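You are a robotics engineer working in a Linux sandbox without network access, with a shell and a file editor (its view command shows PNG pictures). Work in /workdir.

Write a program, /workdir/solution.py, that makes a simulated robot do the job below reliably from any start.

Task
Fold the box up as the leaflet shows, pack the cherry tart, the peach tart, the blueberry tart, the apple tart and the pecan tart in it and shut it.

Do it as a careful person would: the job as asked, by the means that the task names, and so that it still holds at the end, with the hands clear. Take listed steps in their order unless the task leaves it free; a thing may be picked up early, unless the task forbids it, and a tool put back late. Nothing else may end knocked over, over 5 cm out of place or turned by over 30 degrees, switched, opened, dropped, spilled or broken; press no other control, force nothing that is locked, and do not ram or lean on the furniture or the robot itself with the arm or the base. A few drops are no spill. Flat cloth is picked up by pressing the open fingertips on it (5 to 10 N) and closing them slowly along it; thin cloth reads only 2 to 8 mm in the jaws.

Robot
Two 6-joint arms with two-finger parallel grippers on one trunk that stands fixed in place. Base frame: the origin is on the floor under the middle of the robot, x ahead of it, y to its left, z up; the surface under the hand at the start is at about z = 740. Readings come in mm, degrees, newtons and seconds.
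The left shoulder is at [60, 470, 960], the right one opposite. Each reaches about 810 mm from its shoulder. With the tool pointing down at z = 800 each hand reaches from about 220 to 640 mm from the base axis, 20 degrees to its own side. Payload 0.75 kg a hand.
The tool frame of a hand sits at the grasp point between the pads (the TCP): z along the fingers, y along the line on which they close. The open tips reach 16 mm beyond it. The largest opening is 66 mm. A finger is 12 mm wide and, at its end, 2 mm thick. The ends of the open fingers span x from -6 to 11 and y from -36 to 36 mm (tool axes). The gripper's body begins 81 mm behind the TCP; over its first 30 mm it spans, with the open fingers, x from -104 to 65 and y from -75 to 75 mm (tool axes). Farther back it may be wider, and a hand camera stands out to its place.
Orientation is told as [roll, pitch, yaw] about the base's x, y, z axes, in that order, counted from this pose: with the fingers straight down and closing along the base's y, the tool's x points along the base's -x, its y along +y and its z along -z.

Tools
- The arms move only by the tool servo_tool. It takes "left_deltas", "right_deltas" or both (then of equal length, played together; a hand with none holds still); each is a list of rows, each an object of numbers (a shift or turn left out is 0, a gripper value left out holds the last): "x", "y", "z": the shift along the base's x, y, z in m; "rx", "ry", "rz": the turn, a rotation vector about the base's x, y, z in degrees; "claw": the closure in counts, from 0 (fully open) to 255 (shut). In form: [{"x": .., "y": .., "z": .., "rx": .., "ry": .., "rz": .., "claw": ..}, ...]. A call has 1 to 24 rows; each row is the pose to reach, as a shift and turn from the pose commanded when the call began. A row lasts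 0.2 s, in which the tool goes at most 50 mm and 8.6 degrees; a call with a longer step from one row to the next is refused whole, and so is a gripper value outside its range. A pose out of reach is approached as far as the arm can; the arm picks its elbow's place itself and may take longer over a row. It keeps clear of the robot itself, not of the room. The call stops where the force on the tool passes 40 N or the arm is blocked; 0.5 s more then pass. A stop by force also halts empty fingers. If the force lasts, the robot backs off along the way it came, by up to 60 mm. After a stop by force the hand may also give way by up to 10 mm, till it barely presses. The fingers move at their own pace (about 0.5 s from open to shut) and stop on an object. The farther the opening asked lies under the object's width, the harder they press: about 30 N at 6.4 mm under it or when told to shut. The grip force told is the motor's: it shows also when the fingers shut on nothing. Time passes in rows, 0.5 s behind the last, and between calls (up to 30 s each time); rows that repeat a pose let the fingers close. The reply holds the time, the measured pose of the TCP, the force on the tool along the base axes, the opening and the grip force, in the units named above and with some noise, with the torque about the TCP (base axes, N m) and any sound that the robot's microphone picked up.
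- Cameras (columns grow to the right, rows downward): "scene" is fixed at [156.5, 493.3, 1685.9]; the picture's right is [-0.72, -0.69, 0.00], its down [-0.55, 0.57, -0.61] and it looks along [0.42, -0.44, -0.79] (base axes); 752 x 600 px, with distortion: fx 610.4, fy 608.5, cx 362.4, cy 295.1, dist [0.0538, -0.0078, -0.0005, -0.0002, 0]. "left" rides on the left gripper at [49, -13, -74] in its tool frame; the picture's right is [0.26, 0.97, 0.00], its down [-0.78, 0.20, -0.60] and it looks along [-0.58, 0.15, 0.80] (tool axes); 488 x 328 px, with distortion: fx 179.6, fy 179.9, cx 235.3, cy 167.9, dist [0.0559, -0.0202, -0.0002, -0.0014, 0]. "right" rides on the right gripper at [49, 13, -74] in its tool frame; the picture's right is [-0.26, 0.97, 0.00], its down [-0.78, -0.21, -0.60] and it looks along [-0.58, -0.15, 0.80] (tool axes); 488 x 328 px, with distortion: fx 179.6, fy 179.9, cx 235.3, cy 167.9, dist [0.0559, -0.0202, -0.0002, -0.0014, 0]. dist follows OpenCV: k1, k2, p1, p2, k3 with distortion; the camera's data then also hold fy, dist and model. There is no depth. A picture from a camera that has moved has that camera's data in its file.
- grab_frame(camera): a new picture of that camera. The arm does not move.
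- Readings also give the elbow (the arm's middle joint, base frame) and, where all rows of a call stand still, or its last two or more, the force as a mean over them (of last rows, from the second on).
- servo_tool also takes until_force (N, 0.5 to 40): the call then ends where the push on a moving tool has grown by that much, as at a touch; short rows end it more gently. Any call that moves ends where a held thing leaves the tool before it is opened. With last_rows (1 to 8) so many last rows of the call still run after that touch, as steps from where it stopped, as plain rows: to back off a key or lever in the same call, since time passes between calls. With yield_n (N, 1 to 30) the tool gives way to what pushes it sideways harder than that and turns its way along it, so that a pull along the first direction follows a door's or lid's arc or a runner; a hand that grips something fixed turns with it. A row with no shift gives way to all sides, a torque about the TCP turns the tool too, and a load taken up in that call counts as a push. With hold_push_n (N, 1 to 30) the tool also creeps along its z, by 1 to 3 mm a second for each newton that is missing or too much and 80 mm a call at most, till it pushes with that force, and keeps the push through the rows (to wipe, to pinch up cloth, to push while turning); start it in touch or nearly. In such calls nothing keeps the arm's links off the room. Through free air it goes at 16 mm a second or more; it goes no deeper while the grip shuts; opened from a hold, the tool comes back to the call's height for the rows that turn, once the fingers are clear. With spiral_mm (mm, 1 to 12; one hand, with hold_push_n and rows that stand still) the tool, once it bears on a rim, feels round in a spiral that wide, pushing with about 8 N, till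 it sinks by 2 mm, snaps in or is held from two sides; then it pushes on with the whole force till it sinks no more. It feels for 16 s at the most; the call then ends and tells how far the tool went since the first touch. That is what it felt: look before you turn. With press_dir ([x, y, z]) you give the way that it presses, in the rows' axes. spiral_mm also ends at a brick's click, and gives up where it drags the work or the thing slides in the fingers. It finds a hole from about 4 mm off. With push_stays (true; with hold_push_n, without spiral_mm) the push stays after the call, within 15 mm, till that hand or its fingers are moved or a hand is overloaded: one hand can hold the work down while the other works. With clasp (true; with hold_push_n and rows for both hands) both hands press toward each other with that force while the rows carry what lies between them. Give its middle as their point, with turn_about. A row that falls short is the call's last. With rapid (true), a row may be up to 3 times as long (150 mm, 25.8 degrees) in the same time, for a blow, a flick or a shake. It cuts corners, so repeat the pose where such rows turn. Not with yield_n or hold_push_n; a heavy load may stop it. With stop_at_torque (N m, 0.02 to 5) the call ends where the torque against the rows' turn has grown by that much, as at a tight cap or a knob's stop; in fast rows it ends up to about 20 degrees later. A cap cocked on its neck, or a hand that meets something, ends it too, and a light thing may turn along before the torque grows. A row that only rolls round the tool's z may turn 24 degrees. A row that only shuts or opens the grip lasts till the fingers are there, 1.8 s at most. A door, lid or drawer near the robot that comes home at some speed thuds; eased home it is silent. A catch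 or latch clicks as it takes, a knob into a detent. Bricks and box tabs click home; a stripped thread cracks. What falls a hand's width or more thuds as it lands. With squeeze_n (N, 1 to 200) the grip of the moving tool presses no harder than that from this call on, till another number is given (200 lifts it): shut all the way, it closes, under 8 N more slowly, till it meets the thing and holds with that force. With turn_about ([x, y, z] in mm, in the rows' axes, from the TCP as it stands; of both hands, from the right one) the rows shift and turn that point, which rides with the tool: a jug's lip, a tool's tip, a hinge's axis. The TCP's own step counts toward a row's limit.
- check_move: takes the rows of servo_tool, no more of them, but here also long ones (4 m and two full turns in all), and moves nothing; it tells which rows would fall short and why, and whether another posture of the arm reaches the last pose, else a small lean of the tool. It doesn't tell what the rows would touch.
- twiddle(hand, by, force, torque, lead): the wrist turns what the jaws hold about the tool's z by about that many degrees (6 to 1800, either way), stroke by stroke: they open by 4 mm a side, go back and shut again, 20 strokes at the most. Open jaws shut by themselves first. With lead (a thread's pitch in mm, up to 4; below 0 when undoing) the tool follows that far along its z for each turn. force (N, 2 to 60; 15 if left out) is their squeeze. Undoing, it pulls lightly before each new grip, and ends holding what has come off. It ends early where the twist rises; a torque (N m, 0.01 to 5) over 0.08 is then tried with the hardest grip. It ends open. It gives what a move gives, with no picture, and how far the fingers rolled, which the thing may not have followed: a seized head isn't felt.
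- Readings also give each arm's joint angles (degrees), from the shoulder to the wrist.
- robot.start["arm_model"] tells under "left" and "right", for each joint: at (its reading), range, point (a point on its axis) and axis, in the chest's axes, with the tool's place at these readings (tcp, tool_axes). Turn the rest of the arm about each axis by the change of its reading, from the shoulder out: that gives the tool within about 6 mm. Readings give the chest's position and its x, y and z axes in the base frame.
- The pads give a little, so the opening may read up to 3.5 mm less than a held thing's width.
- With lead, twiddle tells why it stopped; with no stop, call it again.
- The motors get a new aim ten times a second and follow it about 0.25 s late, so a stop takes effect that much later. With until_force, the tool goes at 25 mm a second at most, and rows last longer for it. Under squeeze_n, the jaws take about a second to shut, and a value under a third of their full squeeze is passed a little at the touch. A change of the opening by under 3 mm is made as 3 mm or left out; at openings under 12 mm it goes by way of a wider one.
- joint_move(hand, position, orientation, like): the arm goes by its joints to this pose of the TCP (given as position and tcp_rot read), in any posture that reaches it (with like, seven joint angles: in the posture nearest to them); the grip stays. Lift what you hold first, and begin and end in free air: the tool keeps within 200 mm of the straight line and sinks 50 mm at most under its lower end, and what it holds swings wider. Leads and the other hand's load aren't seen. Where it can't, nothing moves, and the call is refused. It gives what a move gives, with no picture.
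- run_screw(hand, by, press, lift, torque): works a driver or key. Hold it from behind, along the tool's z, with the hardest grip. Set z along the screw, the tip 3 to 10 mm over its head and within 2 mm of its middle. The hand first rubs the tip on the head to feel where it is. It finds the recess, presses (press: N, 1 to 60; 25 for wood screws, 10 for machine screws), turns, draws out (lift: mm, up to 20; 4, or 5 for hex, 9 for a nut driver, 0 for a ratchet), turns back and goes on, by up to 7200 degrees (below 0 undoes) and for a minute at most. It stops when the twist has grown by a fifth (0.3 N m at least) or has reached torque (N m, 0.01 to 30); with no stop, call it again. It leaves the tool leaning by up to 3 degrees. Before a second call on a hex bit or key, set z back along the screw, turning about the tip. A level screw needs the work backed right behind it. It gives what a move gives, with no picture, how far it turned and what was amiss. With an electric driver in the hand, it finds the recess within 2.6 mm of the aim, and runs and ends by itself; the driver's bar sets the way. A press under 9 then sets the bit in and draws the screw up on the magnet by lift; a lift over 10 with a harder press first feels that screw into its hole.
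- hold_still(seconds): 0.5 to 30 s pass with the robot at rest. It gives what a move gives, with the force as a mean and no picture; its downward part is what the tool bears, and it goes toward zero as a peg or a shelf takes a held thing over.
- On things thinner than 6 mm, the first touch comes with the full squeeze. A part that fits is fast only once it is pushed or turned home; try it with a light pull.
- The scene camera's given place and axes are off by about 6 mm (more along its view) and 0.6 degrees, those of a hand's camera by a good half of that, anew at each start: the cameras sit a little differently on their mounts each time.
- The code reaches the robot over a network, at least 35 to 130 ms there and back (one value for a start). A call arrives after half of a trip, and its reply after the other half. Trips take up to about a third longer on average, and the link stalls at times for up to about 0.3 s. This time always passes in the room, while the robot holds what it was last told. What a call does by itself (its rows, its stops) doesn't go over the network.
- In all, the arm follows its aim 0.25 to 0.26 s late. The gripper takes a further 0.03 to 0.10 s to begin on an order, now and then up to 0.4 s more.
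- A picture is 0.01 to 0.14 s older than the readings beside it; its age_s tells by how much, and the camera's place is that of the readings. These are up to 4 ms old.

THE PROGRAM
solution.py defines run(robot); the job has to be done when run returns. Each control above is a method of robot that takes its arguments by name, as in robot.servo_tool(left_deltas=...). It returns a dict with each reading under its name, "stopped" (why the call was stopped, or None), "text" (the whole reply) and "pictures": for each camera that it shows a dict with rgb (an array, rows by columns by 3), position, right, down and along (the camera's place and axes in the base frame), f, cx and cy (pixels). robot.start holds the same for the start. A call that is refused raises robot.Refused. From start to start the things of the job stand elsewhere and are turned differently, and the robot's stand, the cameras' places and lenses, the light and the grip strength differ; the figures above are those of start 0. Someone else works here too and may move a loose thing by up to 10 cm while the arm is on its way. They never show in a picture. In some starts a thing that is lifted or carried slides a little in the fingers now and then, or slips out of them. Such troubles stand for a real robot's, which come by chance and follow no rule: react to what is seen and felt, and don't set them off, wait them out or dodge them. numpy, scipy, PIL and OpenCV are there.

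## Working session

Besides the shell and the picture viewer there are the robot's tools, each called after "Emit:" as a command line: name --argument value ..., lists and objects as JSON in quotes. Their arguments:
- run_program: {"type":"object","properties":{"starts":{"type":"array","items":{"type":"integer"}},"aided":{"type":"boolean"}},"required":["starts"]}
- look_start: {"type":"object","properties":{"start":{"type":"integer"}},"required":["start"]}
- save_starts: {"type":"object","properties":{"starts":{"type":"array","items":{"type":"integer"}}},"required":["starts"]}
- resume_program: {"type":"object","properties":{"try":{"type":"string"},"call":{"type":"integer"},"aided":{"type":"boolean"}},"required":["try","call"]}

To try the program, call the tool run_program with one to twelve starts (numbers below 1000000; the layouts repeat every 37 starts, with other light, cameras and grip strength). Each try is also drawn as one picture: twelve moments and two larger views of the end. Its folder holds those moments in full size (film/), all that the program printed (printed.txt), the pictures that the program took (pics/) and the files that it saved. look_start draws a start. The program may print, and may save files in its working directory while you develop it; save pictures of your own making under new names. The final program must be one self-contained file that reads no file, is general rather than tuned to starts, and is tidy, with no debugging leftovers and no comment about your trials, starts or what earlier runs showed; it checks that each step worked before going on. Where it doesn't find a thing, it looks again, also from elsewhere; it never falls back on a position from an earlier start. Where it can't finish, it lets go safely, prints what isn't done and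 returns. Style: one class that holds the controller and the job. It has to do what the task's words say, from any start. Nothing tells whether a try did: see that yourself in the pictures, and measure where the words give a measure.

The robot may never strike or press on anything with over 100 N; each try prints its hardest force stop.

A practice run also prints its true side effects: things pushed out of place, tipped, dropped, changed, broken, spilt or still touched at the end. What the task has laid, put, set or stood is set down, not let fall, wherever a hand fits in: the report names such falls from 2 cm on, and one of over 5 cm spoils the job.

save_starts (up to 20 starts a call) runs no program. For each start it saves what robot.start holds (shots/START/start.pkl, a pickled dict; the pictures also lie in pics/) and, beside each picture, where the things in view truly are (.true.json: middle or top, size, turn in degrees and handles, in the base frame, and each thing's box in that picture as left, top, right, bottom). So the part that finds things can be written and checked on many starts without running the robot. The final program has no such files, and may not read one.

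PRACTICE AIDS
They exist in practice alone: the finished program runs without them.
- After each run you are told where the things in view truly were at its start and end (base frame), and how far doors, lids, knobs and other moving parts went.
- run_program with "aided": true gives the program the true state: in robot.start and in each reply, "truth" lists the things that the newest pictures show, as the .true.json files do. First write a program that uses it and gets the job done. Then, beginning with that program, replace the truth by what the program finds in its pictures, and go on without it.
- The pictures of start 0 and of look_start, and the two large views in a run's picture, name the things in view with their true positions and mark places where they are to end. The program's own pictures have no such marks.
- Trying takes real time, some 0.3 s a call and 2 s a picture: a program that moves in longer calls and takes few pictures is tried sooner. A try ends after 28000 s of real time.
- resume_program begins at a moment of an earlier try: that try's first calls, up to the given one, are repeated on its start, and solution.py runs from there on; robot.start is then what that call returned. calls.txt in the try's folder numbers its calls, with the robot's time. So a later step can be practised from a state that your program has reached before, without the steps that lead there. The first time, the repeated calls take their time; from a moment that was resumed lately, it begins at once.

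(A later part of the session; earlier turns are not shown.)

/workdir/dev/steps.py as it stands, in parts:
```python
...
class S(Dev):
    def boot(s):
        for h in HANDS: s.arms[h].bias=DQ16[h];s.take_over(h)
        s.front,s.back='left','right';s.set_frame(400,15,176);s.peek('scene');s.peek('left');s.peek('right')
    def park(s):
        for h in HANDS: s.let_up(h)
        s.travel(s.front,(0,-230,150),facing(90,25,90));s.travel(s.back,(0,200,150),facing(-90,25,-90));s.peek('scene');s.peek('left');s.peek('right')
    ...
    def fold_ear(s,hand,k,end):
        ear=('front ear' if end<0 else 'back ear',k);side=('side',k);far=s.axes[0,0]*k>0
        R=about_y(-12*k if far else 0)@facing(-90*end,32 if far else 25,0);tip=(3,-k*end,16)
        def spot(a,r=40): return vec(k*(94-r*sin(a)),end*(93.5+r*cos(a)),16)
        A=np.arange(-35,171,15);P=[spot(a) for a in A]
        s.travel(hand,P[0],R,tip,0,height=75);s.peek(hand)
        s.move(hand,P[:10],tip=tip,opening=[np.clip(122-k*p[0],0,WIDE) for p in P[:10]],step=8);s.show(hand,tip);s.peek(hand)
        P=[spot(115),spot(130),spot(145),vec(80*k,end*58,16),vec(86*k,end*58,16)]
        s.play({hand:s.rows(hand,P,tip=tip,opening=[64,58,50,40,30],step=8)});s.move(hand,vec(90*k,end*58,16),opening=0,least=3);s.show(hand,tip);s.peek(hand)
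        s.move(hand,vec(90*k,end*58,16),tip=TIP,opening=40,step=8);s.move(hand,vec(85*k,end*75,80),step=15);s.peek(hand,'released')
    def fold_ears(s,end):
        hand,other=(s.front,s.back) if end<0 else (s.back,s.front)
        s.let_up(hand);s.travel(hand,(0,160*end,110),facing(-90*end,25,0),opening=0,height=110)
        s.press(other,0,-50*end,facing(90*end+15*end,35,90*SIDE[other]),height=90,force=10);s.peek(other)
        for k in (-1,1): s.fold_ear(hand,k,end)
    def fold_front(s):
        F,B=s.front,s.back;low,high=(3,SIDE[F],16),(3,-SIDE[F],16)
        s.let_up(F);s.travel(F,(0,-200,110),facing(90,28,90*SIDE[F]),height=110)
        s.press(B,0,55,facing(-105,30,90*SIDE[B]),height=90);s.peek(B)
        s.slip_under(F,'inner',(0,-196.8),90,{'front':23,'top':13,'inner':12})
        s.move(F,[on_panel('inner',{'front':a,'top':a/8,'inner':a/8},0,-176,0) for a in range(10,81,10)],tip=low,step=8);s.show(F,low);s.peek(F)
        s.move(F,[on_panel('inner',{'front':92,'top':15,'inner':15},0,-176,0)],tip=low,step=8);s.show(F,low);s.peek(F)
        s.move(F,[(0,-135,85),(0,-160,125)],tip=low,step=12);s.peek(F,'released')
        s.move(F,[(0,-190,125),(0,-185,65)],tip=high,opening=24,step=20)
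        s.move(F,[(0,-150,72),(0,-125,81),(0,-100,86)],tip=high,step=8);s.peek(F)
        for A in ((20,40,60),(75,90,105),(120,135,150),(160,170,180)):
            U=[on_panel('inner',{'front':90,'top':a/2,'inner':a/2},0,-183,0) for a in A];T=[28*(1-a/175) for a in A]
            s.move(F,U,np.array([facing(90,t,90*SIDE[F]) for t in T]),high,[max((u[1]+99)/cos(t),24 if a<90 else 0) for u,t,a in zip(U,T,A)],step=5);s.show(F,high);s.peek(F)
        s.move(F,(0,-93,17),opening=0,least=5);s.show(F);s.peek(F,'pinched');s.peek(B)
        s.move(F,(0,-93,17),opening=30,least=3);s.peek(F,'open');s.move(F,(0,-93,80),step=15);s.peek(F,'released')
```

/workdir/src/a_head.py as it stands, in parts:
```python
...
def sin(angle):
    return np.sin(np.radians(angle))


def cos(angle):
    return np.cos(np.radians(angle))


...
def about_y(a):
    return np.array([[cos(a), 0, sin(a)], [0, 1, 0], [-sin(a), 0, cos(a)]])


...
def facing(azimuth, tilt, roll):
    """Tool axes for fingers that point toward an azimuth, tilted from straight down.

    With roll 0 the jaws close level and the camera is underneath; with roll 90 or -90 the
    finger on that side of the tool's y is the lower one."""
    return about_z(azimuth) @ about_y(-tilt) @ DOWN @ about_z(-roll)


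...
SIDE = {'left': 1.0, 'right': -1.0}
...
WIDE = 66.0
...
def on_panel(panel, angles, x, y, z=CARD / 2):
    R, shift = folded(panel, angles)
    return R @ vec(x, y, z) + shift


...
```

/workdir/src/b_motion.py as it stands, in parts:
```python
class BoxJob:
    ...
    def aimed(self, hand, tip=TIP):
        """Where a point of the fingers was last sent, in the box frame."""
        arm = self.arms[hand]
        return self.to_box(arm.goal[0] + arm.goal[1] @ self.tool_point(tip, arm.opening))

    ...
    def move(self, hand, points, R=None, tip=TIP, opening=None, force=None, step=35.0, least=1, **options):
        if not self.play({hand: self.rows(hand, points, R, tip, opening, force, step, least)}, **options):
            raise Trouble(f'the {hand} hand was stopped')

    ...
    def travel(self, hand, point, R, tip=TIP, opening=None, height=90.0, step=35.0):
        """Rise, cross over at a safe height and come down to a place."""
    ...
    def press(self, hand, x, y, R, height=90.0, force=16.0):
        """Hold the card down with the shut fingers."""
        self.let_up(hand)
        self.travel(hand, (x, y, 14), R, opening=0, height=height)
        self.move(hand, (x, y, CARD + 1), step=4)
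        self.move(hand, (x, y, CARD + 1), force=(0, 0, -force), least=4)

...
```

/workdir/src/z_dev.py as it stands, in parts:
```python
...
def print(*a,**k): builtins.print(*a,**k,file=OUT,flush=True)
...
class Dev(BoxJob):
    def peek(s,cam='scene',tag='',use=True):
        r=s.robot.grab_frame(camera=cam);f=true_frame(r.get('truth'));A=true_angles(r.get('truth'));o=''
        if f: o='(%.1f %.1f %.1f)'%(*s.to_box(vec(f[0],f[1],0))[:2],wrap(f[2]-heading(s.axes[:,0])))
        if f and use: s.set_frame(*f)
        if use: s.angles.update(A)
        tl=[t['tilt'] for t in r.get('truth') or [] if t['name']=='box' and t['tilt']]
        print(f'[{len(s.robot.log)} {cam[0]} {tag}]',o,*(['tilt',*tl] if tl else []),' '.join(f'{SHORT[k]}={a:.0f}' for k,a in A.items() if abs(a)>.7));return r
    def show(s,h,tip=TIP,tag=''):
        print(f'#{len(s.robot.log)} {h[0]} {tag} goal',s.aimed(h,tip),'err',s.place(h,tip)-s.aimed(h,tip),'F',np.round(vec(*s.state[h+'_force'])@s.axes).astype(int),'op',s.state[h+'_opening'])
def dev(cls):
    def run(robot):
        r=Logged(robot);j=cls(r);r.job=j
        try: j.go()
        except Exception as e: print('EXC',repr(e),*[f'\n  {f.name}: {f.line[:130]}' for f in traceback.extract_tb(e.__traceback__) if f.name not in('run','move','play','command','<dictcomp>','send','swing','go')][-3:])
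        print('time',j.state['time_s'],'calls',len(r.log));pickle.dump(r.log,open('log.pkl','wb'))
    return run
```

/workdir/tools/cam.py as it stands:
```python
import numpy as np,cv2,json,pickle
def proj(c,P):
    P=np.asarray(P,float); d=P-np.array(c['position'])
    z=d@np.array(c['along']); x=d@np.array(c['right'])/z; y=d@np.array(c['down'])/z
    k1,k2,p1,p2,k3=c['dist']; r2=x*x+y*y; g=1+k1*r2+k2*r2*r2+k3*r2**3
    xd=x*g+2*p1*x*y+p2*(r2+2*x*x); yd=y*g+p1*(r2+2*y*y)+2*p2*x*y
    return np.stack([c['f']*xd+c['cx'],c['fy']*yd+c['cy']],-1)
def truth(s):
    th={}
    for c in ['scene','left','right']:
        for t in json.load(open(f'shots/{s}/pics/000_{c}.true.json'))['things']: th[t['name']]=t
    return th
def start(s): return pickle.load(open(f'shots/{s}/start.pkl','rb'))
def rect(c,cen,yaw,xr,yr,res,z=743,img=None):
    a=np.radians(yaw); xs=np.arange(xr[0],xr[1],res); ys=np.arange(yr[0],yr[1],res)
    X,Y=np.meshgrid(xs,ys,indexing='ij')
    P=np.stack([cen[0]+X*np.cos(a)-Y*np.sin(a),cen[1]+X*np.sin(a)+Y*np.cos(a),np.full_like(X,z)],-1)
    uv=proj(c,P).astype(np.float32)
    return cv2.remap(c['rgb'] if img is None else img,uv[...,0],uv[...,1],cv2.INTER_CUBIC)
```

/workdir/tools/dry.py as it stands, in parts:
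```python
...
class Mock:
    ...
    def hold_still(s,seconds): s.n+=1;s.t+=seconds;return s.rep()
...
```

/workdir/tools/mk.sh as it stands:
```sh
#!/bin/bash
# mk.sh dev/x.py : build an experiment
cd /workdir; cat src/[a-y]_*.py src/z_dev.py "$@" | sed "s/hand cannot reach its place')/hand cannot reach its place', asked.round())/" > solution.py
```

```bash
cd /workdir && head -28 runs/029*/out.txt; sed -n '/def overfold_side/,/^class E/p' runs/029*/solution.py | cut -c1-260
```

```text
[1 s ] (1.0 -14.6 6.3) S-=19 FE-=27
[2 l ] (0.0 0.0 0.0) S-=19 FE-=27
[3 r ] (0.0 0.0 0.0) S-=19 FE-=27
[9 l pressed] (0.2 -0.0 -0.0) S-=13 FE-=-1
[12 l flat] (0.0 0.0 0.0) S-=13 FE-=10
#16 l  goal [-137.8  -65.    -1.8] err [1.3 3.6 5.4] F [-13   5  -3] op 66.0
#17 l  goal [-125.7  -65.    21.6] err [0.9 1.7 0.7] F [-13   6  -4] op 66.0
[18 l ] (1.6 -0.7 0.8) S-=40 FE-=10
#19 l  goal [-104.4  -65.    34.8] err [-0.8  1.7  2.7] F [-12   5  -3] op 66.0
[20 l ] (2.2 -0.5 1.1) S-=69 FE-=10
#21 l  goal [-80.8 -65.   35.4] err [1.6 4.  5. ] F [-12   4  -3] op 66.0
[22 l ] (0.4 -0.4 0.3) front=-2 inner=1 S-=108 FE-=10
#23 l  goal [-65.3 -65.   25.5] err [2.5 4.1 6.5] F [-9  4  1] op 66.0
[24 l ] (0.6 -0.0 0.2) inner=1 S-=134 BE+=1
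#25 l  goal [-56.8 -65.    9.1] err [-6.2  5.5 15.9] F [-3 -1 15] op 66.0
[26 l ] (0.0 0.0 0.0) inner=1 S-=142 FE-=-17 BE-=-16 BE+=1
#27 l  goal [-56. -65.   3.] err [-9.1  6.1 18.9] F [-4  0 16] op 66.0
[28 l ] (0.0 0.2 0.1) inner=1 S-=145 FE-=-24 BE-=-23 BE+=1
#29 l  goal [-56. -65.   3.] err [-8.4  6.  17.6] F [-8  4 15] op 66.0
[30 l ] (0.0 0.0 0.0) inner=1 S-=147 FE-=-29 BE-=-28 BE+=1
[33 l released] (0.2 -0.2 0.1) inner=1 S-=83 FE-=-4 BE-=-11 BE+=1
[52 r ] (13.3 22.5 -0.7) inner=1 FE-=-3 BE-=-11 BE+=1
[53 l ] (0.0 0.0 0.0) inner=1 FE-=-3 BE-=-11 BE+=1
[59 r ] (-0.1 -0.1 -0.1) inner=1 S-=83 FE-=-3 BE-=-11 BE+=1
#71 l push goal [ 113.  -153.2    1. ] err [ 1.7  1.  -0.3] F [  3 -11   4] op 66.0
#74 l lift goal [ 113.  -146.8   27.6] err [3.2 3.9 1.1] F [ 0  0 -5] op 66.0
[76 l set] (-0.1 1.6 0.6) inner=1 S-=83 BE-=-11 FE+=2 BE+=1
#88 l push goal [ 113.  -153.2    1. ] err [-0.2  0.7 -0.1] F [ -1 -11   2] op 66.0
    def overfold_side(s,k):
        F,B=s.front,s.back;side=("side",k);y=-65;inward=-k*X
        ear=('front ear',k);P=on_panel(ear,{side:s.angles[side]},103*k,-140,CARD)
        s.travel(F,P+vec(0,10,45),facing(90,25,90*SIDE[F]),opening=0,height=70);s.move(F,[P+vec(0,3,15),P],step=5);s.move(F,P,force=(0,0,-3),least=3);s.peek(F,'pressed');s.let_up(F);s.peek(F,'flat')
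        R=about_y(4*k)@facing(90,25,0);tip=(8,-k,16);a0=s.angles[side]
        def rim(a): return on_panel(side,{side:a},139.8*k,y,0)+vec(-1*k,0,-13)
        def face(a): return on_panel(side,{side:a},127*k,y,0)
        s.travel(F,rim(a0)-7*inward,R,tip,WIDE,height=70);s.move(F,rim(a0),tip=tip,force=1.5*inward,step=2);s.show(F,tip)
        for A in ((a0+5,a0+10,45),(55,65,75)):
            s.move(F,[rim(a) for a in A],tip=tip,step=2.5);s.show(F,tip);s.peek(F)
        for A in ((90,100,110),(120,130,140),(150,160,170),(180,)):
            s.move(F,[face(a) for a in A],tip=tip,force=2.5*(inward*sin(A[-1])+Z*cos(A[-1])),step=4);s.show(F,tip);s.peek(F)
        s.move(F,face(180),tip=tip,force=(0,0,-8),least=3);s.show(F,tip);s.peek(F)
        s.move(F,face(170),tip=tip,force=(0,0,0),least=3)
        s.move(F,[face(a) for a in range(160,89,-10)]+[(104*k,y,42),(106*k,y,80)],tip=tip,step=10);s.angles[side]=22;s.peek(F,'released')
class E(S):
```

```bash
cd /workdir && cat > dev/f4.py <<'E'
class E(S):
    def again(s,k,peak,secs):
        F=s.front;side=('side',k);y=-65;inward=-k*X;R=about_y(4*k)@facing(90,25,0);tip=(8,-k,16)
        def face(a): return on_panel(side,{side:a},127*k,y,0)
        s.travel(F,face(60),R,tip,WIDE,height=75)
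        s.move(F,[face(a) for a in np.linspace(70,peak,9)],tip=tip,force=4*(inward*sin(peak)+Z*cos(peak)),step=4);s.show(F,tip);s.peek(F)
        for t in secs: s.state=s.robot.hold_still(seconds=t)
        s.peek(F,f'held {sum(secs)}')
        s.move(F,[face(a) for a in range(130,89,-10)]+[(106*k,y,42),(108*k,y,80)],tip=tip,force=(0,0,0),step=10);s.peek(F,'released')
        s.state=s.robot.hold_still(seconds=10);s.peek(F,'10 s later')
    def go(s):
        s.boot()
        s.again(1,140,[3]);s.again(1,140,[10]);s.again(1,140,[30]);s.again(1,140,[30,30,30])
        s.again(-1,150,[30])
run=dev(E)
E
tools/mk.sh dev/steps.py dev/f4.py
```

```text
(no output)
```

Emit:
resume_program --try "030_start16" --call 138 --aided true

```text
start 16: the program ran to its end; ended at 473 s after 56 calls; force stops 0; side effects: tart box is still touched; picture: runs/034_start16/film.png
truly, at the start (base frame, mm): box middle [349.0, 18.0, 741.0], turned 176.0 degrees; cherry tart middle [596.0, -591.0, 760.0], turned 21.0 degrees; box inside top [349.0, 17.0, 743.0], turned 176.0 degrees; peach tart middle [568.0, -506.0, 760.0], turned 61.0 degrees; blueberry tart middle [531.0, -424.0, 760.0], turned 101.0 degrees; apple tart middle [508.0, 412.0, 760.0], turned 141.0 degrees; pecan tart middle [471.0, 499.0, 760.0], turned -179.0 degrees; box front wall middle [357.0, 139.0, 741.0], turned to -0.0 degrees (shut 90.0, open 0.0); box wall top middle [359.0, 166.0, 741.0], turned to -0.0 degrees (shut 90.0, open 0.0); box inner wall middle [361.0, 193.0, 741.0], turned to 0.0 degrees (shut 90.0, open 0.0); box right front ear middle [242.0, 149.0, 741.0], turned to -0.0 degrees (shut 90.0, open 0.0); box right side middle [233.0, 26.0, 741.0], turned to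 0.0 degrees (shut 90.0, open 0.0); box left front ear middle [472.0, 133.0, 741.0], turned to -0.0 degrees (shut 90.0, open 0.0); box left side middle [464.0, 10.0, 741.0], turned to 0.0 degrees (shut 90.0, open 0.0); box back wall middle [340.0, -102.0, 741.0], turned to -0.0 degrees (shut 90.0, open 0.0); box lid flap middle [325.0, -328.0, 741.0], turned to 0.0 degrees (shut 90.0, open 0.0)
truly, at the end (base frame, mm): box middle [411.0, 30.0, 741.0], turned -177.0 degrees; cherry tart middle [596.0, -591.0, 760.0], turned 21.0 degrees; box inside top [411.0, 29.0, 743.0], turned -177.0 degrees; peach tart middle [568.0, -506.0, 760.0], turned 61.0 degrees; blueberry tart middle [531.0, -424.0, 760.0], turned 101.0 degrees; apple tart middle [508.0, 412.0, 760.0], turned 141.0 degrees; pecan tart middle [471.0, 499.0, 760.0], turned -179.0 degrees; box back wall middle [418.0, -90.0, 742.0], turned to 0.0 degrees (shut 90.0, open 0.0); box right side middle [319.0, 25.0, 766.0], turned to 87.7 degrees (shut 90.0, open 0.0); box left front ear middle [499.0, 157.0, 765.0], turned to -4.0 degrees (shut 90.0, open 0.0); box left side middle [504.0, 35.0, 766.0], turned to 88.0 degrees (shut 90.0, open 0.0); box right back ear middle [319.0, -94.0, 765.0], turned to -14.3 degrees (shut 90.0, open 0.0); box left back ear middle [517.0, -84.0, 765.0], turned to -15.3 degrees (shut 90.0, open 0.0); box front wall middle [405.0, 151.0, 742.0], turned to 0.1 degrees (shut 90.0, open 0.0); box wall top middle [403.0, 178.0, 742.0], turned to 0.2 degrees (shut 90.0, open 0.0); box inner wall middle [402.0, 205.0, 742.0], turned to 0.9 degrees (shut 90.0, open 0.0)
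truly, parts that move: box front wall turns from 90 (shut) to 0 (open) degrees: -0 at the start, -0 to 0.5 on the way, 0.1 at the end; box wall top turns from 90 (shut) to 0 (open) degrees: -0 at the start, -0 to 0.7 on the way, 0.2 at the end; box inner wall turns from 90 (shut) to 0 (open) degrees: 0 at the start, 0 to 1.1 on the way, 0.9 at the end; box right front ear turns from 90 (shut) to 0 (open) degrees: -0 at the start, -32.1 to 57.3 on the way, -4.1 at the end; box right side turns from 90 (shut) to 0 (open) degrees: 0 at the start, 0 to 147.1 on the way, 87.7 at the end; box left front ear turns from 90 (shut) to 0 (open) degrees: -0 at the start, -32.3 to 50.4 on the way, -4 at the end; box left side turns from 90 (shut) to 0 (open) degrees: 0 at the start, 0 to 147.4 on the way, 88 at the end; box back wall turns from 90 (shut) to 0 (open) degrees: -0 at the start, -0 to 0.1 on the way, 0 at the end
```

```bash
cd /workdir; cat $(ls -d runs/*|tail -1)/out.txt
```

```text
[1 s ] (-9.1 -16.7 8.4) inner=1 S-=74 BE-=-6 S+=75 FE+=-4
[2 l ] (0.0 0.0 0.0) inner=1 S-=74 BE-=-6 S+=75 FE+=-4
[3 r ] (0.0 0.0 0.0) inner=1 S-=74 BE-=-6 S+=75 FE+=-4
#7 l  goal [ 65.3 -65.   25.5] err [-2.  -2.3 -0.5] F [13 -8 10] op 66.0
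[8 l ] (0.0 0.0 0.0) inner=1 S-=74 BE-=-6 S+=142 FE+=-17 BE+=-17
[10 l held 3] (-0.2 0.2 -0.0) inner=1 S-=74 BE-=-6 S+=144 FE+=-25 BE+=-24
[12 l released] (-0.0 -0.2 0.0) inner=1 S-=74 BE-=-6 S+=83 FE+=-4 BE+=-10
[14 l 10 s later] (0.0 0.0 0.0) inner=1 S-=74 BE-=-6 S+=83 FE+=-4 BE+=-10
#17 l  goal [ 65.3 -65.   25.5] err [-2.  -2.4  0.1] F [12 -6  7] op 66.0
[18 l ] (0.0 0.0 0.0) inner=1 S-=74 BE-=-6 S+=142 FE+=-16 BE+=-16
[20 l held 10] (-0.6 0.4 -0.3) inner=1 S-=74 BE-=-6 S+=144 FE+=-25 BE+=-24
[22 l released] (0.0 0.0 0.0) inner=1 S-=74 BE-=-6 S+=85 FE+=-4 BE+=-10
[24 l 10 s later] (0.0 0.0 0.0) inner=1 S-=74 BE-=-6 S+=85 FE+=-4 BE+=-10
#27 l  goal [ 65.3 -65.   25.5] err [-2.7 -3.   0.3] F [11 -6  8] op 66.0
[28 l ] (0.0 0.0 0.0) inner=1 S-=74 BE-=-6 S+=142 FE+=-17 BE+=-17
[30 l held 30] (-1.0 0.5 -0.5) inner=1 S-=74 BE-=-6 S+=146 FE+=-28 BE+=-28
[32 l released] (-0.0 -0.2 -0.1) inner=1 S-=74 BE-=-6 S+=87 FE+=-4 BE+=-12
[34 l 10 s later] (0.2 -0.0 -0.0) inner=1 S-=74 BE-=-6 S+=87 FE+=-4 BE+=-12
#37 l  goal [ 65.3 -65.   25.5] err [-4.  -2.6  1.1] F [11 -7  9] op 66.0
[38 l ] (0.0 0.0 0.0) inner=1 S-=74 BE-=-6 S+=143 FE+=-19 BE+=-19
[42 l held 90] (-1.0 0.7 -0.5) inner=1 S-=74 BE-=-6 S+=147 FE+=-32 BE+=-30
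[44 l released] (0.0 0.0 0.0) inner=1 S-=74 BE-=-6 S+=88 FE+=-4 BE+=-14
[46 l 10 s later] (0.2 -0.0 0.2) inner=1 S-=74 BE-=-6 S+=88 FE+=-4 BE+=-14
#49 l  goal [-61.5 -65.   20.5] err [-1.5  0.6  4.7] F [-8 -2 11] op 66.0
[50 l ] (0.2 -0.2 0.0) inner=1 S-=142 FE-=-17 BE-=-16 S+=88 FE+=-4
[52 l held 30] (1.0 -0.1 0.0) inner=1 S-=147 FE-=-32 BE-=-31 S+=88 FE+=-4
[54 l released] (0.2 -0.2 -0.2) inner=1 S-=88 FE-=-4 BE-=-15 S+=88 BE+=-14
[56 l 10 s later] (0.0 0.0 0.0) inner=1 S-=88 FE-=-4 BE-=-15 S+=88 BE+=-14
time 472.9 calls 56
```

```bash
cd /workdir
python3 - <<'E'
s=open('dev/steps.py').read()
a=s.index("        A=np.arange(-35,171,15)");b=s.index("    def fold_ears")
s=s[:a]+'''        P=[spot(a) for a in np.linspace(-45,130,12)]
        s.travel(hand,P[0],R,tip,0,height=75);s.peek(hand)
        s.move(hand,P,tip=tip,opening=[np.clip(122-k*p[0],0,WIDE) for p in P],step=8);s.show(hand,tip);s.wait(4);s.peek(hand)
        s.move(hand,[spot(110),spot(90),spot(70),spot(65)+65*Z],tip=tip,step=15);s.peek(hand,'released')
    def wait(s,t): s.state=s.robot.hold_still(seconds=t)
'''+s[b:]
s=s.replace("step=4);s.show(F,tip);s.peek(F)\n        s.move(F,[face(a) for a in range(140","step=4);s.show(F,tip);s.wait(15);s.peek(F)\n        s.move(F,[face(a) for a in range(140")
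s=s.replace("{'front':92,'top':15,'inner':15}","{'front':90,'top':8,'inner':8}").replace("s.show(F,low);s.peek(F)\n        s.move(F,[(0,-135,85)","s.show(F,low);s.wait(4);s.peek(F)\n        s.move(F,[(0,-135,85)")
open('dev/steps.py','w').write(s)
E
cat > dev/f4.py <<'E'
class E(S):
    def go(s):
        s.boot()
        s.move('right',s.aimed('right')+30*Z)
        s.fold_ears(-1);s.fold_ears(1)
        s.park()
        s.fold_front()
        s.park()
run=dev(E)
E
tools/mk.sh dev/steps.py dev/f4.py
```

```text
(no output)
```

Emit:
resume_program --try "034_start16" --call 194 --aided true

```text
start 16: the program ran to its end; ended at 745 s after 182 calls; force stops 0; side effects: none; picture: runs/035_start16/film.png
truly, at the start (base frame, mm): box middle [349.0, 18.0, 741.0], turned 176.0 degrees; cherry tart middle [596.0, -591.0, 760.0], turned 21.0 degrees; box inside top [349.0, 17.0, 743.0], turned 176.0 degrees; peach tart middle [568.0, -506.0, 760.0], turned 61.0 degrees; blueberry tart middle [531.0, -424.0, 760.0], turned 101.0 degrees; apple tart middle [508.0, 412.0, 760.0], turned 141.0 degrees; pecan tart middle [471.0, 499.0, 760.0], turned -179.0 degrees; box front wall middle [357.0, 139.0, 741.0], turned to -0.0 degrees (shut 90.0, open 0.0); box wall top middle [359.0, 166.0, 741.0], turned to -0.0 degrees (shut 90.0, open 0.0); box inner wall middle [361.0, 193.0, 741.0], turned to 0.0 degrees (shut 90.0, open 0.0); box right front ear middle [242.0, 149.0, 741.0], turned to -0.0 degrees (shut 90.0, open 0.0); box right side middle [233.0, 26.0, 741.0], turned to 0.0 degrees (shut 90.0, open 0.0); box left front ear middle [472.0, 133.0, 741.0], turned to -0.0 degrees (shut 90.0, open 0.0); box left side middle [464.0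, 10.0, 741.0], turned to 0.0 degrees (shut 90.0, open 0.0); box back wall middle [340.0, -102.0, 741.0], turned to -0.0 degrees (shut 90.0, open 0.0); box lid flap middle [325.0, -328.0, 741.0], turned to 0.0 degrees (shut 90.0, open 0.0)
truly, at the end (base frame, mm): box middle [396.0, -4.0, 742.0], turned -176.0 degrees; cherry tart middle [596.0, -591.0, 760.0], turned 21.0 degrees; box inside top [397.0, -6.0, 743.0], turned -176.0 degrees; peach tart middle [568.0, -506.0, 760.0], turned 61.0 degrees; blueberry tart middle [531.0, -424.0, 760.0], turned 101.0 degrees; apple tart middle [508.0, 412.0, 760.0], turned 141.0 degrees; pecan tart middle [471.0, 499.0, 760.0], turned -179.0 degrees; box wall top middle [388.0, 122.0, 783.0], turned to 29.5 degrees (shut 90.0, open 0.0); box lid middle [413.0, -240.0, 741.0], turned to -0.0 degrees (shut 90.0, open 0.0); box inner wall middle [389.0, 103.0, 800.0], turned to 64.1 degrees (shut 90.0, open 0.0); box back wall middle [405.0, -124.0, 741.0], turned to -0.0 degrees (shut 90.0, open 0.0); box left back ear middle [469.0, -98.0, 766.0], turned to 77.1 degrees (shut 90.0, open 0.0); box right back ear middle [338.0, -106.0, 766.0], turned to 81.0 degrees (shut 90.0, open 0.0); box front wall middle [389.0, 107.0, 761.0], turned to 52.5 degrees (shut 90.0, open 0.0); box right lid wing middle [308.0, -250.0, 742.0], turned to 0.0 degrees (shut 90.0, open 0.0); box left lid wing middle [519.0, -235.0, 742.0], turned to 0.1 degrees (shut 90.0, open 0.0)
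truly, parts that move: box front wall turns from 90 (shut) to 0 (open) degrees: -0 at the start, -0 to 92.6 on the way, 52.5 at the end; box wall top turns from 90 (shut) to 0 (open) degrees: -0 at the start, -0.6 to 59.1 on the way, 29.5 at the end; box inner wall turns from 90 (shut) to 0 (open) degrees: 0 at the start, -0.5 to 120.3 on the way, 64.1 at the end; box right front ear turns from 90 (shut) to 0 (open) degrees: -0 at the start, -32.1 to 139 on the way, 89 at the end; box right side turns from 90 (shut) to 0 (open) degrees: 0 at the start, 0 to 147.1 on the way, 87.7 at the end; box left front ear turns from 90 (shut) to 0 (open) degrees: -0 at the start, -32.3 to 138.5 on the way, 85.7 at the end; box left side turns from 90 (shut) to 0 (open) degrees: 0 at the start, 0 to 147.4 on the way, 87.7 at the end; box back wall turns from 90 (shut) to 0 (open) degrees: -0 at the start, -0 to -0 on the way, -0 at the end
```

```bash
cd /workdir; cat $(ls -d runs/*|tail -1)/out.txt
```

```text
[1 s ] (-10.1 -15.9 7.0) inner=1 S-=88 FE-=-4 BE-=-15 S+=88 BE+=-14
[2 l ] (0.0 0.0 0.0) inner=1 S-=88 FE-=-4 BE-=-15 S+=88 BE+=-14
[3 r ] (0.0 0.0 0.0) inner=1 S-=88 FE-=-4 BE-=-15 S+=88 BE+=-14
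[14 r ] (17.4 30.5 0.8) inner=1 S-=88 FE-=-4 BE-=-15 S+=88 BE+=-14
[17 l ] (0.0 0.0 0.0) inner=1 S-=88 FE-=-4 BE-=-15 S+=88 BE+=-14
#18 l  goal [-63.4 -67.8  16. ] err [ 1.   0.3 -0.5] F [ 7 -6  4] op 59.0
[20 l ] (0.0 0.0 0.0) inner=1 S-=85 FE-=138 BE-=-15 S+=88 BE+=-14
[22 l released] (0.0 0.0 0.0) inner=1 S-=84 FE-=80 BE-=-15 S+=88 BE+=-14
[25 l ] (0.2 -0.0 0.0) inner=1 S-=84 FE-=80 BE-=-15 S+=88 FE+=-4
#26 l  goal [ 63.4 -67.8  16. ] err [-0.7 -0.9 -0.8] F [ 2 -6  2] op 58.6
[28 l ] (0.0 0.0 0.0) inner=1 S-=84 FE-=80 BE-=-15 S+=86 FE+=139
[30 l released] (0.0 0.0 0.0) inner=1 S-=84 FE-=80 BE-=-15 S+=85 FE+=80
[40 l ] (-0.2 0.6 -0.0) inner=1 S-=84 FE-=80 S+=85 FE+=80
[43 r ] (0.1 0.0 -0.1) inner=1 S-=70 FE-=80 BE-=-12 S+=85 FE+=80
#44 r  goal [-63.4  67.8  16. ] err [ 1.1  1.3 -0.5] F [6 4 2] op 58.4
[46 r ] (-0.1 -0.0 0.1) inner=1 S-=86 FE-=80 BE-=134 S+=85 FE+=80
[48 r released] (0.0 0.0 0.0) inner=1 S-=85 FE-=80 BE-=77 S+=85 FE+=80
[51 r ] (0.1 0.0 -0.1) inner=1 S-=85 FE-=80 S+=85 FE+=80 BE+=-14
#52 r  goal [63.4 67.8 16. ] err [-0.3  0.5  0.4] F [2 4 2] op 58.9
[54 r ] (-0.1 -0.0 0.1) inner=1 S-=85 FE-=80 S+=86 FE+=80 BE+=141
[56 r released] (0.0 0.0 0.0) inner=1 S-=85 FE-=80 S+=85 FE+=80 BE+=81
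[63 s ] (0.0 -0.5 0.0) inner=1 BE-=77 BE+=81
[64 l ] (0.0 0.0 0.0) inner=1 BE-=77 BE+=81
[65 r ] (0.0 0.0 0.0) inner=1 BE-=77 BE+=81
[71 r ] (-0.1 -0.1 -0.0) inner=1 S-=85 FE-=80 BE-=77 S+=85 BE+=81
#82 l push goal [   0.  -197.8    1.3] err [-0.3  0.3  0.2] F [  1 -11   2] op 66.0
#86 l lift goal [  -0.  -177.6   57.9] err [ 5.5  3.2 -1. ] F [ 1 -1 -4] op 66.0
[87 l top] (0.1 0.5 0.1) FE-=80 BE-=77 S+=85 FE+=80 BE+=81
[89 l set] (0.1 0.1 -0.1) S-=85 FE-=80 BE-=77 S+=85 BE+=81
#101 l push goal [  -0.  -197.8    1.5] err [-1.4  0.  -0.3] F [-6 -5  0] op 66.0
#105 l lift goal [  -0.  -177.6   58.1] err [ 4.2  4.1 -1.4] F [ 1  0 -4] op 66.0
[106 l top] (0.2 0.3 0.4) FE-=80 BE-=77 S+=85 FE+=80 BE+=81
[108 l set] (0.1 0.1 -0.1) S-=85 FE-=80 BE-=77 S+=85 BE+=81
#120 l push goal [  -0.  -197.8    1.4] err [-1.8 -0.1  0.2] F [-6 -6  0] op 66.0
#124 l lift goal [   0.  -177.6   58. ] err [ 4.8  3.8 -0.5] F [ 0  1 -4] op 66.0
[125 l top] (0.4 0.0 0.2) front=1 FE-=80 BE-=77 S+=85 FE+=80 BE+=81
[127 l set] (-0.0 -0.1 0.0) front=1 S-=85 FE-=80 BE-=77 S+=85 BE+=81
#140 l push goal [   0.  -197.8    1.5] err [-1.1  0.2 -0.2] F [-1 -9  6] op 66.0
#144 l lift goal [  -0.  -177.6   58.1] err [ 4.8  3.2 -1.9] F [ 1  0 -3] op 66.0
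[145 l top] (0.3 0.2 0.1) front=2 FE-=80 BE-=77 S+=85 FE+=80 BE+=81
[147 l set] (-0.1 -0.0 0.0) front=2 S-=85 FE-=80 BE-=77 S+=85 BE+=81
#148 l under goal [  -0.  -185.8    2.5] err [-2.  -9.8 -1.3] F [ 10 -18  11] op 66.0
#149 l  goal [  -0.  -102.    80.2] err [-1.3 -2.5 -0.4] F [ 5 -6  2] op 66.0
[150 l ] (-1.5 2.1 -0.4) front=80 top=7 inner=6 FE-=88 BE-=77 S+=83 FE+=88 BE+=81
#151 l  goal [  0.  -90.2  80.4] err [ 0.  -1.8 -0.8] F [ 5 -7  2] op 66.0
[153 l ] (0.1 0.1 -0.0) front=91 top=7 inner=5 S-=83 FE-=91 BE-=77 S+=83 BE+=81
[155 l released] (0.0 0.0 0.0) front=50 top=1 inner=1 S-=83 FE-=81 BE-=77 S+=83 BE+=81
[158 l ] (-0.0 -0.2 0.0) front=87 top=3 inner=2 S-=82 FE-=89 BE-=77 S+=82 BE+=81
#159 l  goal [  0.  -66.3  72.5] err [-0.4 -2.2  1.7] F [ 6 -9  4] op 34.5
[160 l ] (0.0 0.0 0.0) front=93 top=37 inner=13 S-=82 FE-=108 BE-=77 S+=82 BE+=81
#161 l  goal [ -0.  -59.9  46.8] err [-0.9  0.5  9.2] F [  9 -12  11] op 39.1
[162 l ] (0.0 0.0 0.0) front=92 top=51 inner=34 S-=82 FE-=106 BE-=77 S+=82 BE+=81
#163 l  goal [  0.  -72.6  24.4] err [-1.6  9.9 25.7] F [ 15 -18  26] op 33.9
[164 l ] (0.0 0.2 -0.0) front=92 top=32 inner=68 S-=82 FE-=102 BE-=77 S+=82 BE+=81
#165 l  goal [ -0.  -88.   17.6] err [-1.5 22.2 28.9] F [ 10 -12  24] op 31.5
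[166 l ] (-0.2 0.0 -0.0) front=91 top=40 inner=102 S-=86 FE-=92 BE-=77 S+=86 BE+=81
#167 l  goal [  0. -93.  17.] err [-3.7 -0.8 11.2] F [  5 -10  16] op 8.1
[168 l pinched] (0.0 0.0 0.0) front=91 top=59 inner=120 S-=88 FE-=90 BE-=77 S+=88 BE+=81
[169 r ] (0.0 0.0 0.0) front=91 top=59 inner=120 S-=88 FE-=90 BE-=77 S+=88 BE+=81
[171 l open] (0.0 0.0 0.0) front=88 top=48 inner=106 S-=88 FE-=89 BE-=77 S+=88 BE+=81
[173 l released] (-0.0 -0.4 -0.1) front=52 top=30 inner=64 S-=88 FE-=86 BE-=77 S+=88 BE+=81
[180 s ] (-0.1 0.0 -0.1) front=52 top=30 inner=64 BE-=77 BE+=81
[181 l ] (0.0 0.0 0.0) front=52 top=30 inner=64 BE-=77 BE+=81
[182 r ] (0.0 0.0 0.0) front=52 top=30 inner=64 BE-=77 BE+=81
time 744.1 calls 182
```

```bash
cd /workdir
python3 - <<'E'
s=open('dev/steps.py').read()
s=s.replace("        s.move(F,[(0,-190,125),(0,-185,65)],tip=high,opening=24,step=20)\n","""        s.roll()
    def roll(s):
        F,B=s.front,s.back;low,high=(3,SIDE[F],16),(3,-SIDE[F],16)
        s.move(F,[(0,-190,125),(0,-185,65)],facing(90,28,90*SIDE[F]),tip=high,opening=24,step=20)
""")
s=s.replace("        s.move(F,(0,-93,17),opening=0,least=5);s.show(F);s.peek(F,'pinched');s.peek(B)\n",
"""        s.move(F,(0,-93,17),opening=12,least=3);s.show(F);s.peek(F,'light')
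        s.move(F,(0,-93,10),step=1.5);s.show(F);s.peek(F,'dragged')
        s.move(F,(0,-93,10),opening=0,least=5);s.show(F);s.wait(3);s.peek(F,'pinched')
""")
open('dev/steps.py','w').write(s)
E
cat > dev/f4.py <<'E'
class E(S):
    def go(s):
        s.boot();F,B=s.front,s.back
        s.press(B,0,55,facing(-105,30,90*SIDE[B]),height=90);s.peek(B)
        s.travel(F,(0,-200,130),facing(90,28,90*SIDE[F]),height=130)
        s.roll()
        s.park()
run=dev(E)
E
tools/mk.sh dev/steps.py dev/f4.py; tail -4 runs/035*/calls.txt
```

```text
373 744.1 s servo_tool
374 744.2 s grab_frame
375 744.4 s grab_frame
376 744.5 s grab_frame
```

Emit:
resume_program --try "035_start16" --call 373 --aided true

```text
start 16: the program ran to its end; ended at 770 s after 25 calls; force stops 1, the hardest at 40 N; side effects: tart box is still touched; tart box inner is still touched; picture: runs/036_start16/film.png
truly, at the start (base frame, mm): box middle [349.0, 18.0, 741.0], turned 176.0 degrees; cherry tart middle [596.0, -591.0, 760.0], turned 21.0 degrees; box inside top [349.0, 17.0, 743.0], turned 176.0 degrees; peach tart middle [568.0, -506.0, 760.0], turned 61.0 degrees; blueberry tart middle [531.0, -424.0, 760.0], turned 101.0 degrees; apple tart middle [508.0, 412.0, 760.0], turned 141.0 degrees; pecan tart middle [471.0, 499.0, 760.0], turned -179.0 degrees; box front wall middle [357.0, 139.0, 741.0], turned to -0.0 degrees (shut 90.0, open 0.0); box wall top middle [359.0, 166.0, 741.0], turned to -0.0 degrees (shut 90.0, open 0.0); box inner wall middle [361.0, 193.0, 741.0], turned to 0.0 degrees (shut 90.0, open 0.0); box right front ear middle [242.0, 149.0, 741.0], turned to -0.0 degrees (shut 90.0, open 0.0); box right side middle [233.0, 26.0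, 741.0], turned to 0.0 degrees (shut 90.0, open 0.0); box left front ear middle [472.0, 133.0, 741.0], turned to -0.0 degrees (shut 90.0, open 0.0); box left side middle [464.0, 10.0, 741.0], turned to 0.0 degrees (shut 90.0, open 0.0); box back wall middle [340.0, -102.0, 741.0], turned to -0.0 degrees (shut 90.0, open 0.0); box lid flap middle [325.0, -328.0, 741.0], turned to 0.0 degrees (shut 90.0, open 0.0)
truly, at the end (base frame, mm): box middle [397.0, -4.0, 741.0], turned -176.0 degrees; cherry tart middle [596.0, -591.0, 760.0], turned 21.0 degrees; box inside top [397.0, -6.0, 743.0], turned -176.0 degrees; peach tart middle [568.0, -506.0, 760.0], turned 61.0 degrees; blueberry tart middle [531.0, -424.0, 760.0], turned 101.0 degrees; apple tart middle [508.0, 412.0, 760.0], turned 141.0 degrees; pecan tart middle [471.0, 499.0, 760.0], turned -179.0 degrees; box inner wall middle [390.0, 91.0, 789.0], turned to 84.1 degrees (shut 90.0, open 0.0); box wall top middle [388.0, 115.0, 787.0], turned to 37.6 degrees (shut 90.0, open 0.0); box front wall middle [389.0, 104.0, 763.0], turned to 60.6 degrees (shut 90.0, open 0.0); box back wall middle [405.0, -125.0, 741.0], turned to 0.0 degrees (shut 90.0, open 0.0); box right back ear middle [339.0, -106.0, 765.0], turned to 81.0 degrees (shut 90.0, open 0.0); box left front ear middle [457.0, 78.0, 765.0], turned to 122.3 degrees (shut 90.0, open 0.0); box left back ear middle [468.0, -99.0, 765.0], turned to 77.0 degrees (shut 90.0, open 0.0); box right front ear middle [325.0, 69.0, 765.0], turned to 121.9 degrees (shut 90.0, open 0.0); box right side middle [306.0, -10.0, 766.0], turned to 91.4 degrees (shut 90.0, open 0.0)
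truly, parts that move: box front wall turns from 90 (shut) to 0 (open) degrees: -0 at the start, -0 to 92.6 on the way, 60.6 at the end; box wall top turns from 90 (shut) to 0 (open) degrees: -0 at the start, -0.6 to 59.1 on the way, 37.6 at the end; box inner wall turns from 90 (shut) to 0 (open) degrees: 0 at the start, -0.5 to 120.3 on the way, 84.1 at the end; box right front ear turns from 90 (shut) to 0 (open) degrees: -0 at the start, -4.1 to 139 on the way, 121.9 at the end; box right side turns from 90 (shut) to 0 (open) degrees: 0 at the start, 0 to 91.4 on the way, 91.4 at the end; box left front ear turns from 90 (shut) to 0 (open) degrees: -0 at the start, -4 to 138.5 on the way, 122.3 at the end; box left side turns from 90 (shut) to 0 (open) degrees: 0 at the start, 0 to 90.2 on the way, 90.2 at the end; box back wall turns from 90 (shut) to 0 (open) degrees: -0 at the start, -0 to -0 on the way, 0 at the end
```

```bash
cd /workdir; cat $(ls -d runs/*|tail -1)/out.txt
```

```text
[1 s ] (2.3 19.2 7.9) front=52 top=30 inner=64 BE-=77 BE+=81
[2 l ] (0.0 0.0 0.0) front=52 top=30 inner=64 BE-=77 BE+=81
[3 r ] (0.0 0.0 0.0) front=52 top=30 inner=64 BE-=77 BE+=81
[9 r ] (-0.3 -0.2 0.1) front=52 top=30 inner=64 S-=88 FE-=86 BE-=77 S+=88 BE+=81
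[14 l ] (0.0 0.0 0.0) front=52 top=30 inner=64 S-=88 FE-=86 BE-=77 S+=88 BE+=81
#15 l  goal [ -0.  -66.3  72.5] err [-0.6 -0.2  1. ] F [ 5 -6  2] op 34.6
[16 l ] (0.2 -0.0 0.0) front=52 top=30 inner=69 S-=88 FE-=86 BE-=77 S+=88 BE+=81
#17 l  goal [  0.  -59.9  46.8] err [-0.9  4.4 12.1] F [ 8 -9 15] op 40.6
[18 l ] (0.0 0.0 0.0) front=52 top=38 inner=85 S-=90 FE-=89 BE-=77 S+=90 BE+=81
#19 l  goal [ -0.  -72.6  24.4] err [-1.3  9.8 28.7] F [ 13 -14  26] op 27.7
[20 l ] (-0.2 0.2 -0.1) front=57 top=38 inner=85 FE-=114 BE-=77 S+=90 FE+=113 BE+=81
#21 l  goal [ -0.  -88.   17.6] err [-1.2 12.3 32.7] F [ 15 -13  30] op 12.5
[22 l ] (0.0 0.3 -0.1) front=60 top=38 inner=84 FE-=124 BE-=77 S+=91 FE+=123 BE+=81
#23 l  goal [  0. -93.  17.] err [-1.2 11.3 33. ] F [ 16 -16  30] op 12.7
[24 l light] (0.0 0.0 0.0) front=60 top=38 inner=84 FE-=124 BE-=77 S+=91 FE+=124 BE+=81
   !25 stopped in row 3 (left hand): the force on the tool passed its limit at 40 N (the readings are from 
EXC Trouble('the left hand was stopped') 
  roll: s.move(F,(0,-93,10),step=1.5);s.show(F);s.peek(F,'dragged')
time 769.6 calls 25
```

```bash
cd /workdir
cat tools/top.py; python3 - <<'E'
import json
t=json.load(open('/workdir/shots/16/pics/000_scene.true.json'))
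print(type(t), t.keys() if isinstance(t,dict) else '')
for x in (t if isinstance(t,list) else t['things'])[:4]: print(x)
E
```

```text
import sys;sys.path.insert(0,'tools')
from cam import *;from mont import mont
ims=[]
for s in map(int,sys.argv[1:]):
    c=start(s)['pictures']['scene'];im=rect(c,(0,0),0,(50,850),(-700,700),4.4,740)[::-1,::-1,::-1].copy()
    for x in (200,400,600,800): cv2.line(im,(0,int((850-x)/4.4)),(5,int((850-x)/4.4)),(0,0,255))
    for y in range(-600,601,200): cv2.line(im,(int((700-y)/4.4),0),(int((700-y)/4.4),6),(0,0,255))
    cv2.putText(im,str(s),(8,20),0,.5,(0,255,255),1);ims.append(im)
cv2.imwrite('v/a.png',mont(ims,5,1))
<class 'dict'> dict_keys(['time_s', 'things'])
{'name': 'box', 'centre': [349.0, 18.0, 741.0], 'size': [183.0, 193.0, 3.0], 'yaw': 176.0, 'tilt': 0, 'foot_top_z': [740.0, 743.0], 'box': [344, 290, 446, 378]}
{'name': 'cherry tart', 'centre': [596.0, -591.0, 760.0], 'size': [52.0, 52.0, 20.0], 'yaw': 21.0, 'tilt': 0, 'foot_top_z': [750.0, 770.0], 'box': [351, 134, 370, 150]}
{'name': 'box inside', 'top': [349.0, 17.0, 743.0], 'size': [156.0, 156.0], 'yaw': 176.0}
{'name': 'peach tart', 'centre': [568.0, -506.0, 760.0], 'size': [52.0, 52.0, 20.0], 'yaw': 61.0, 'tilt': 0, 'foot_top_z': [750.0, 770.0], 'box': [353, 154, 372, 172]}
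```

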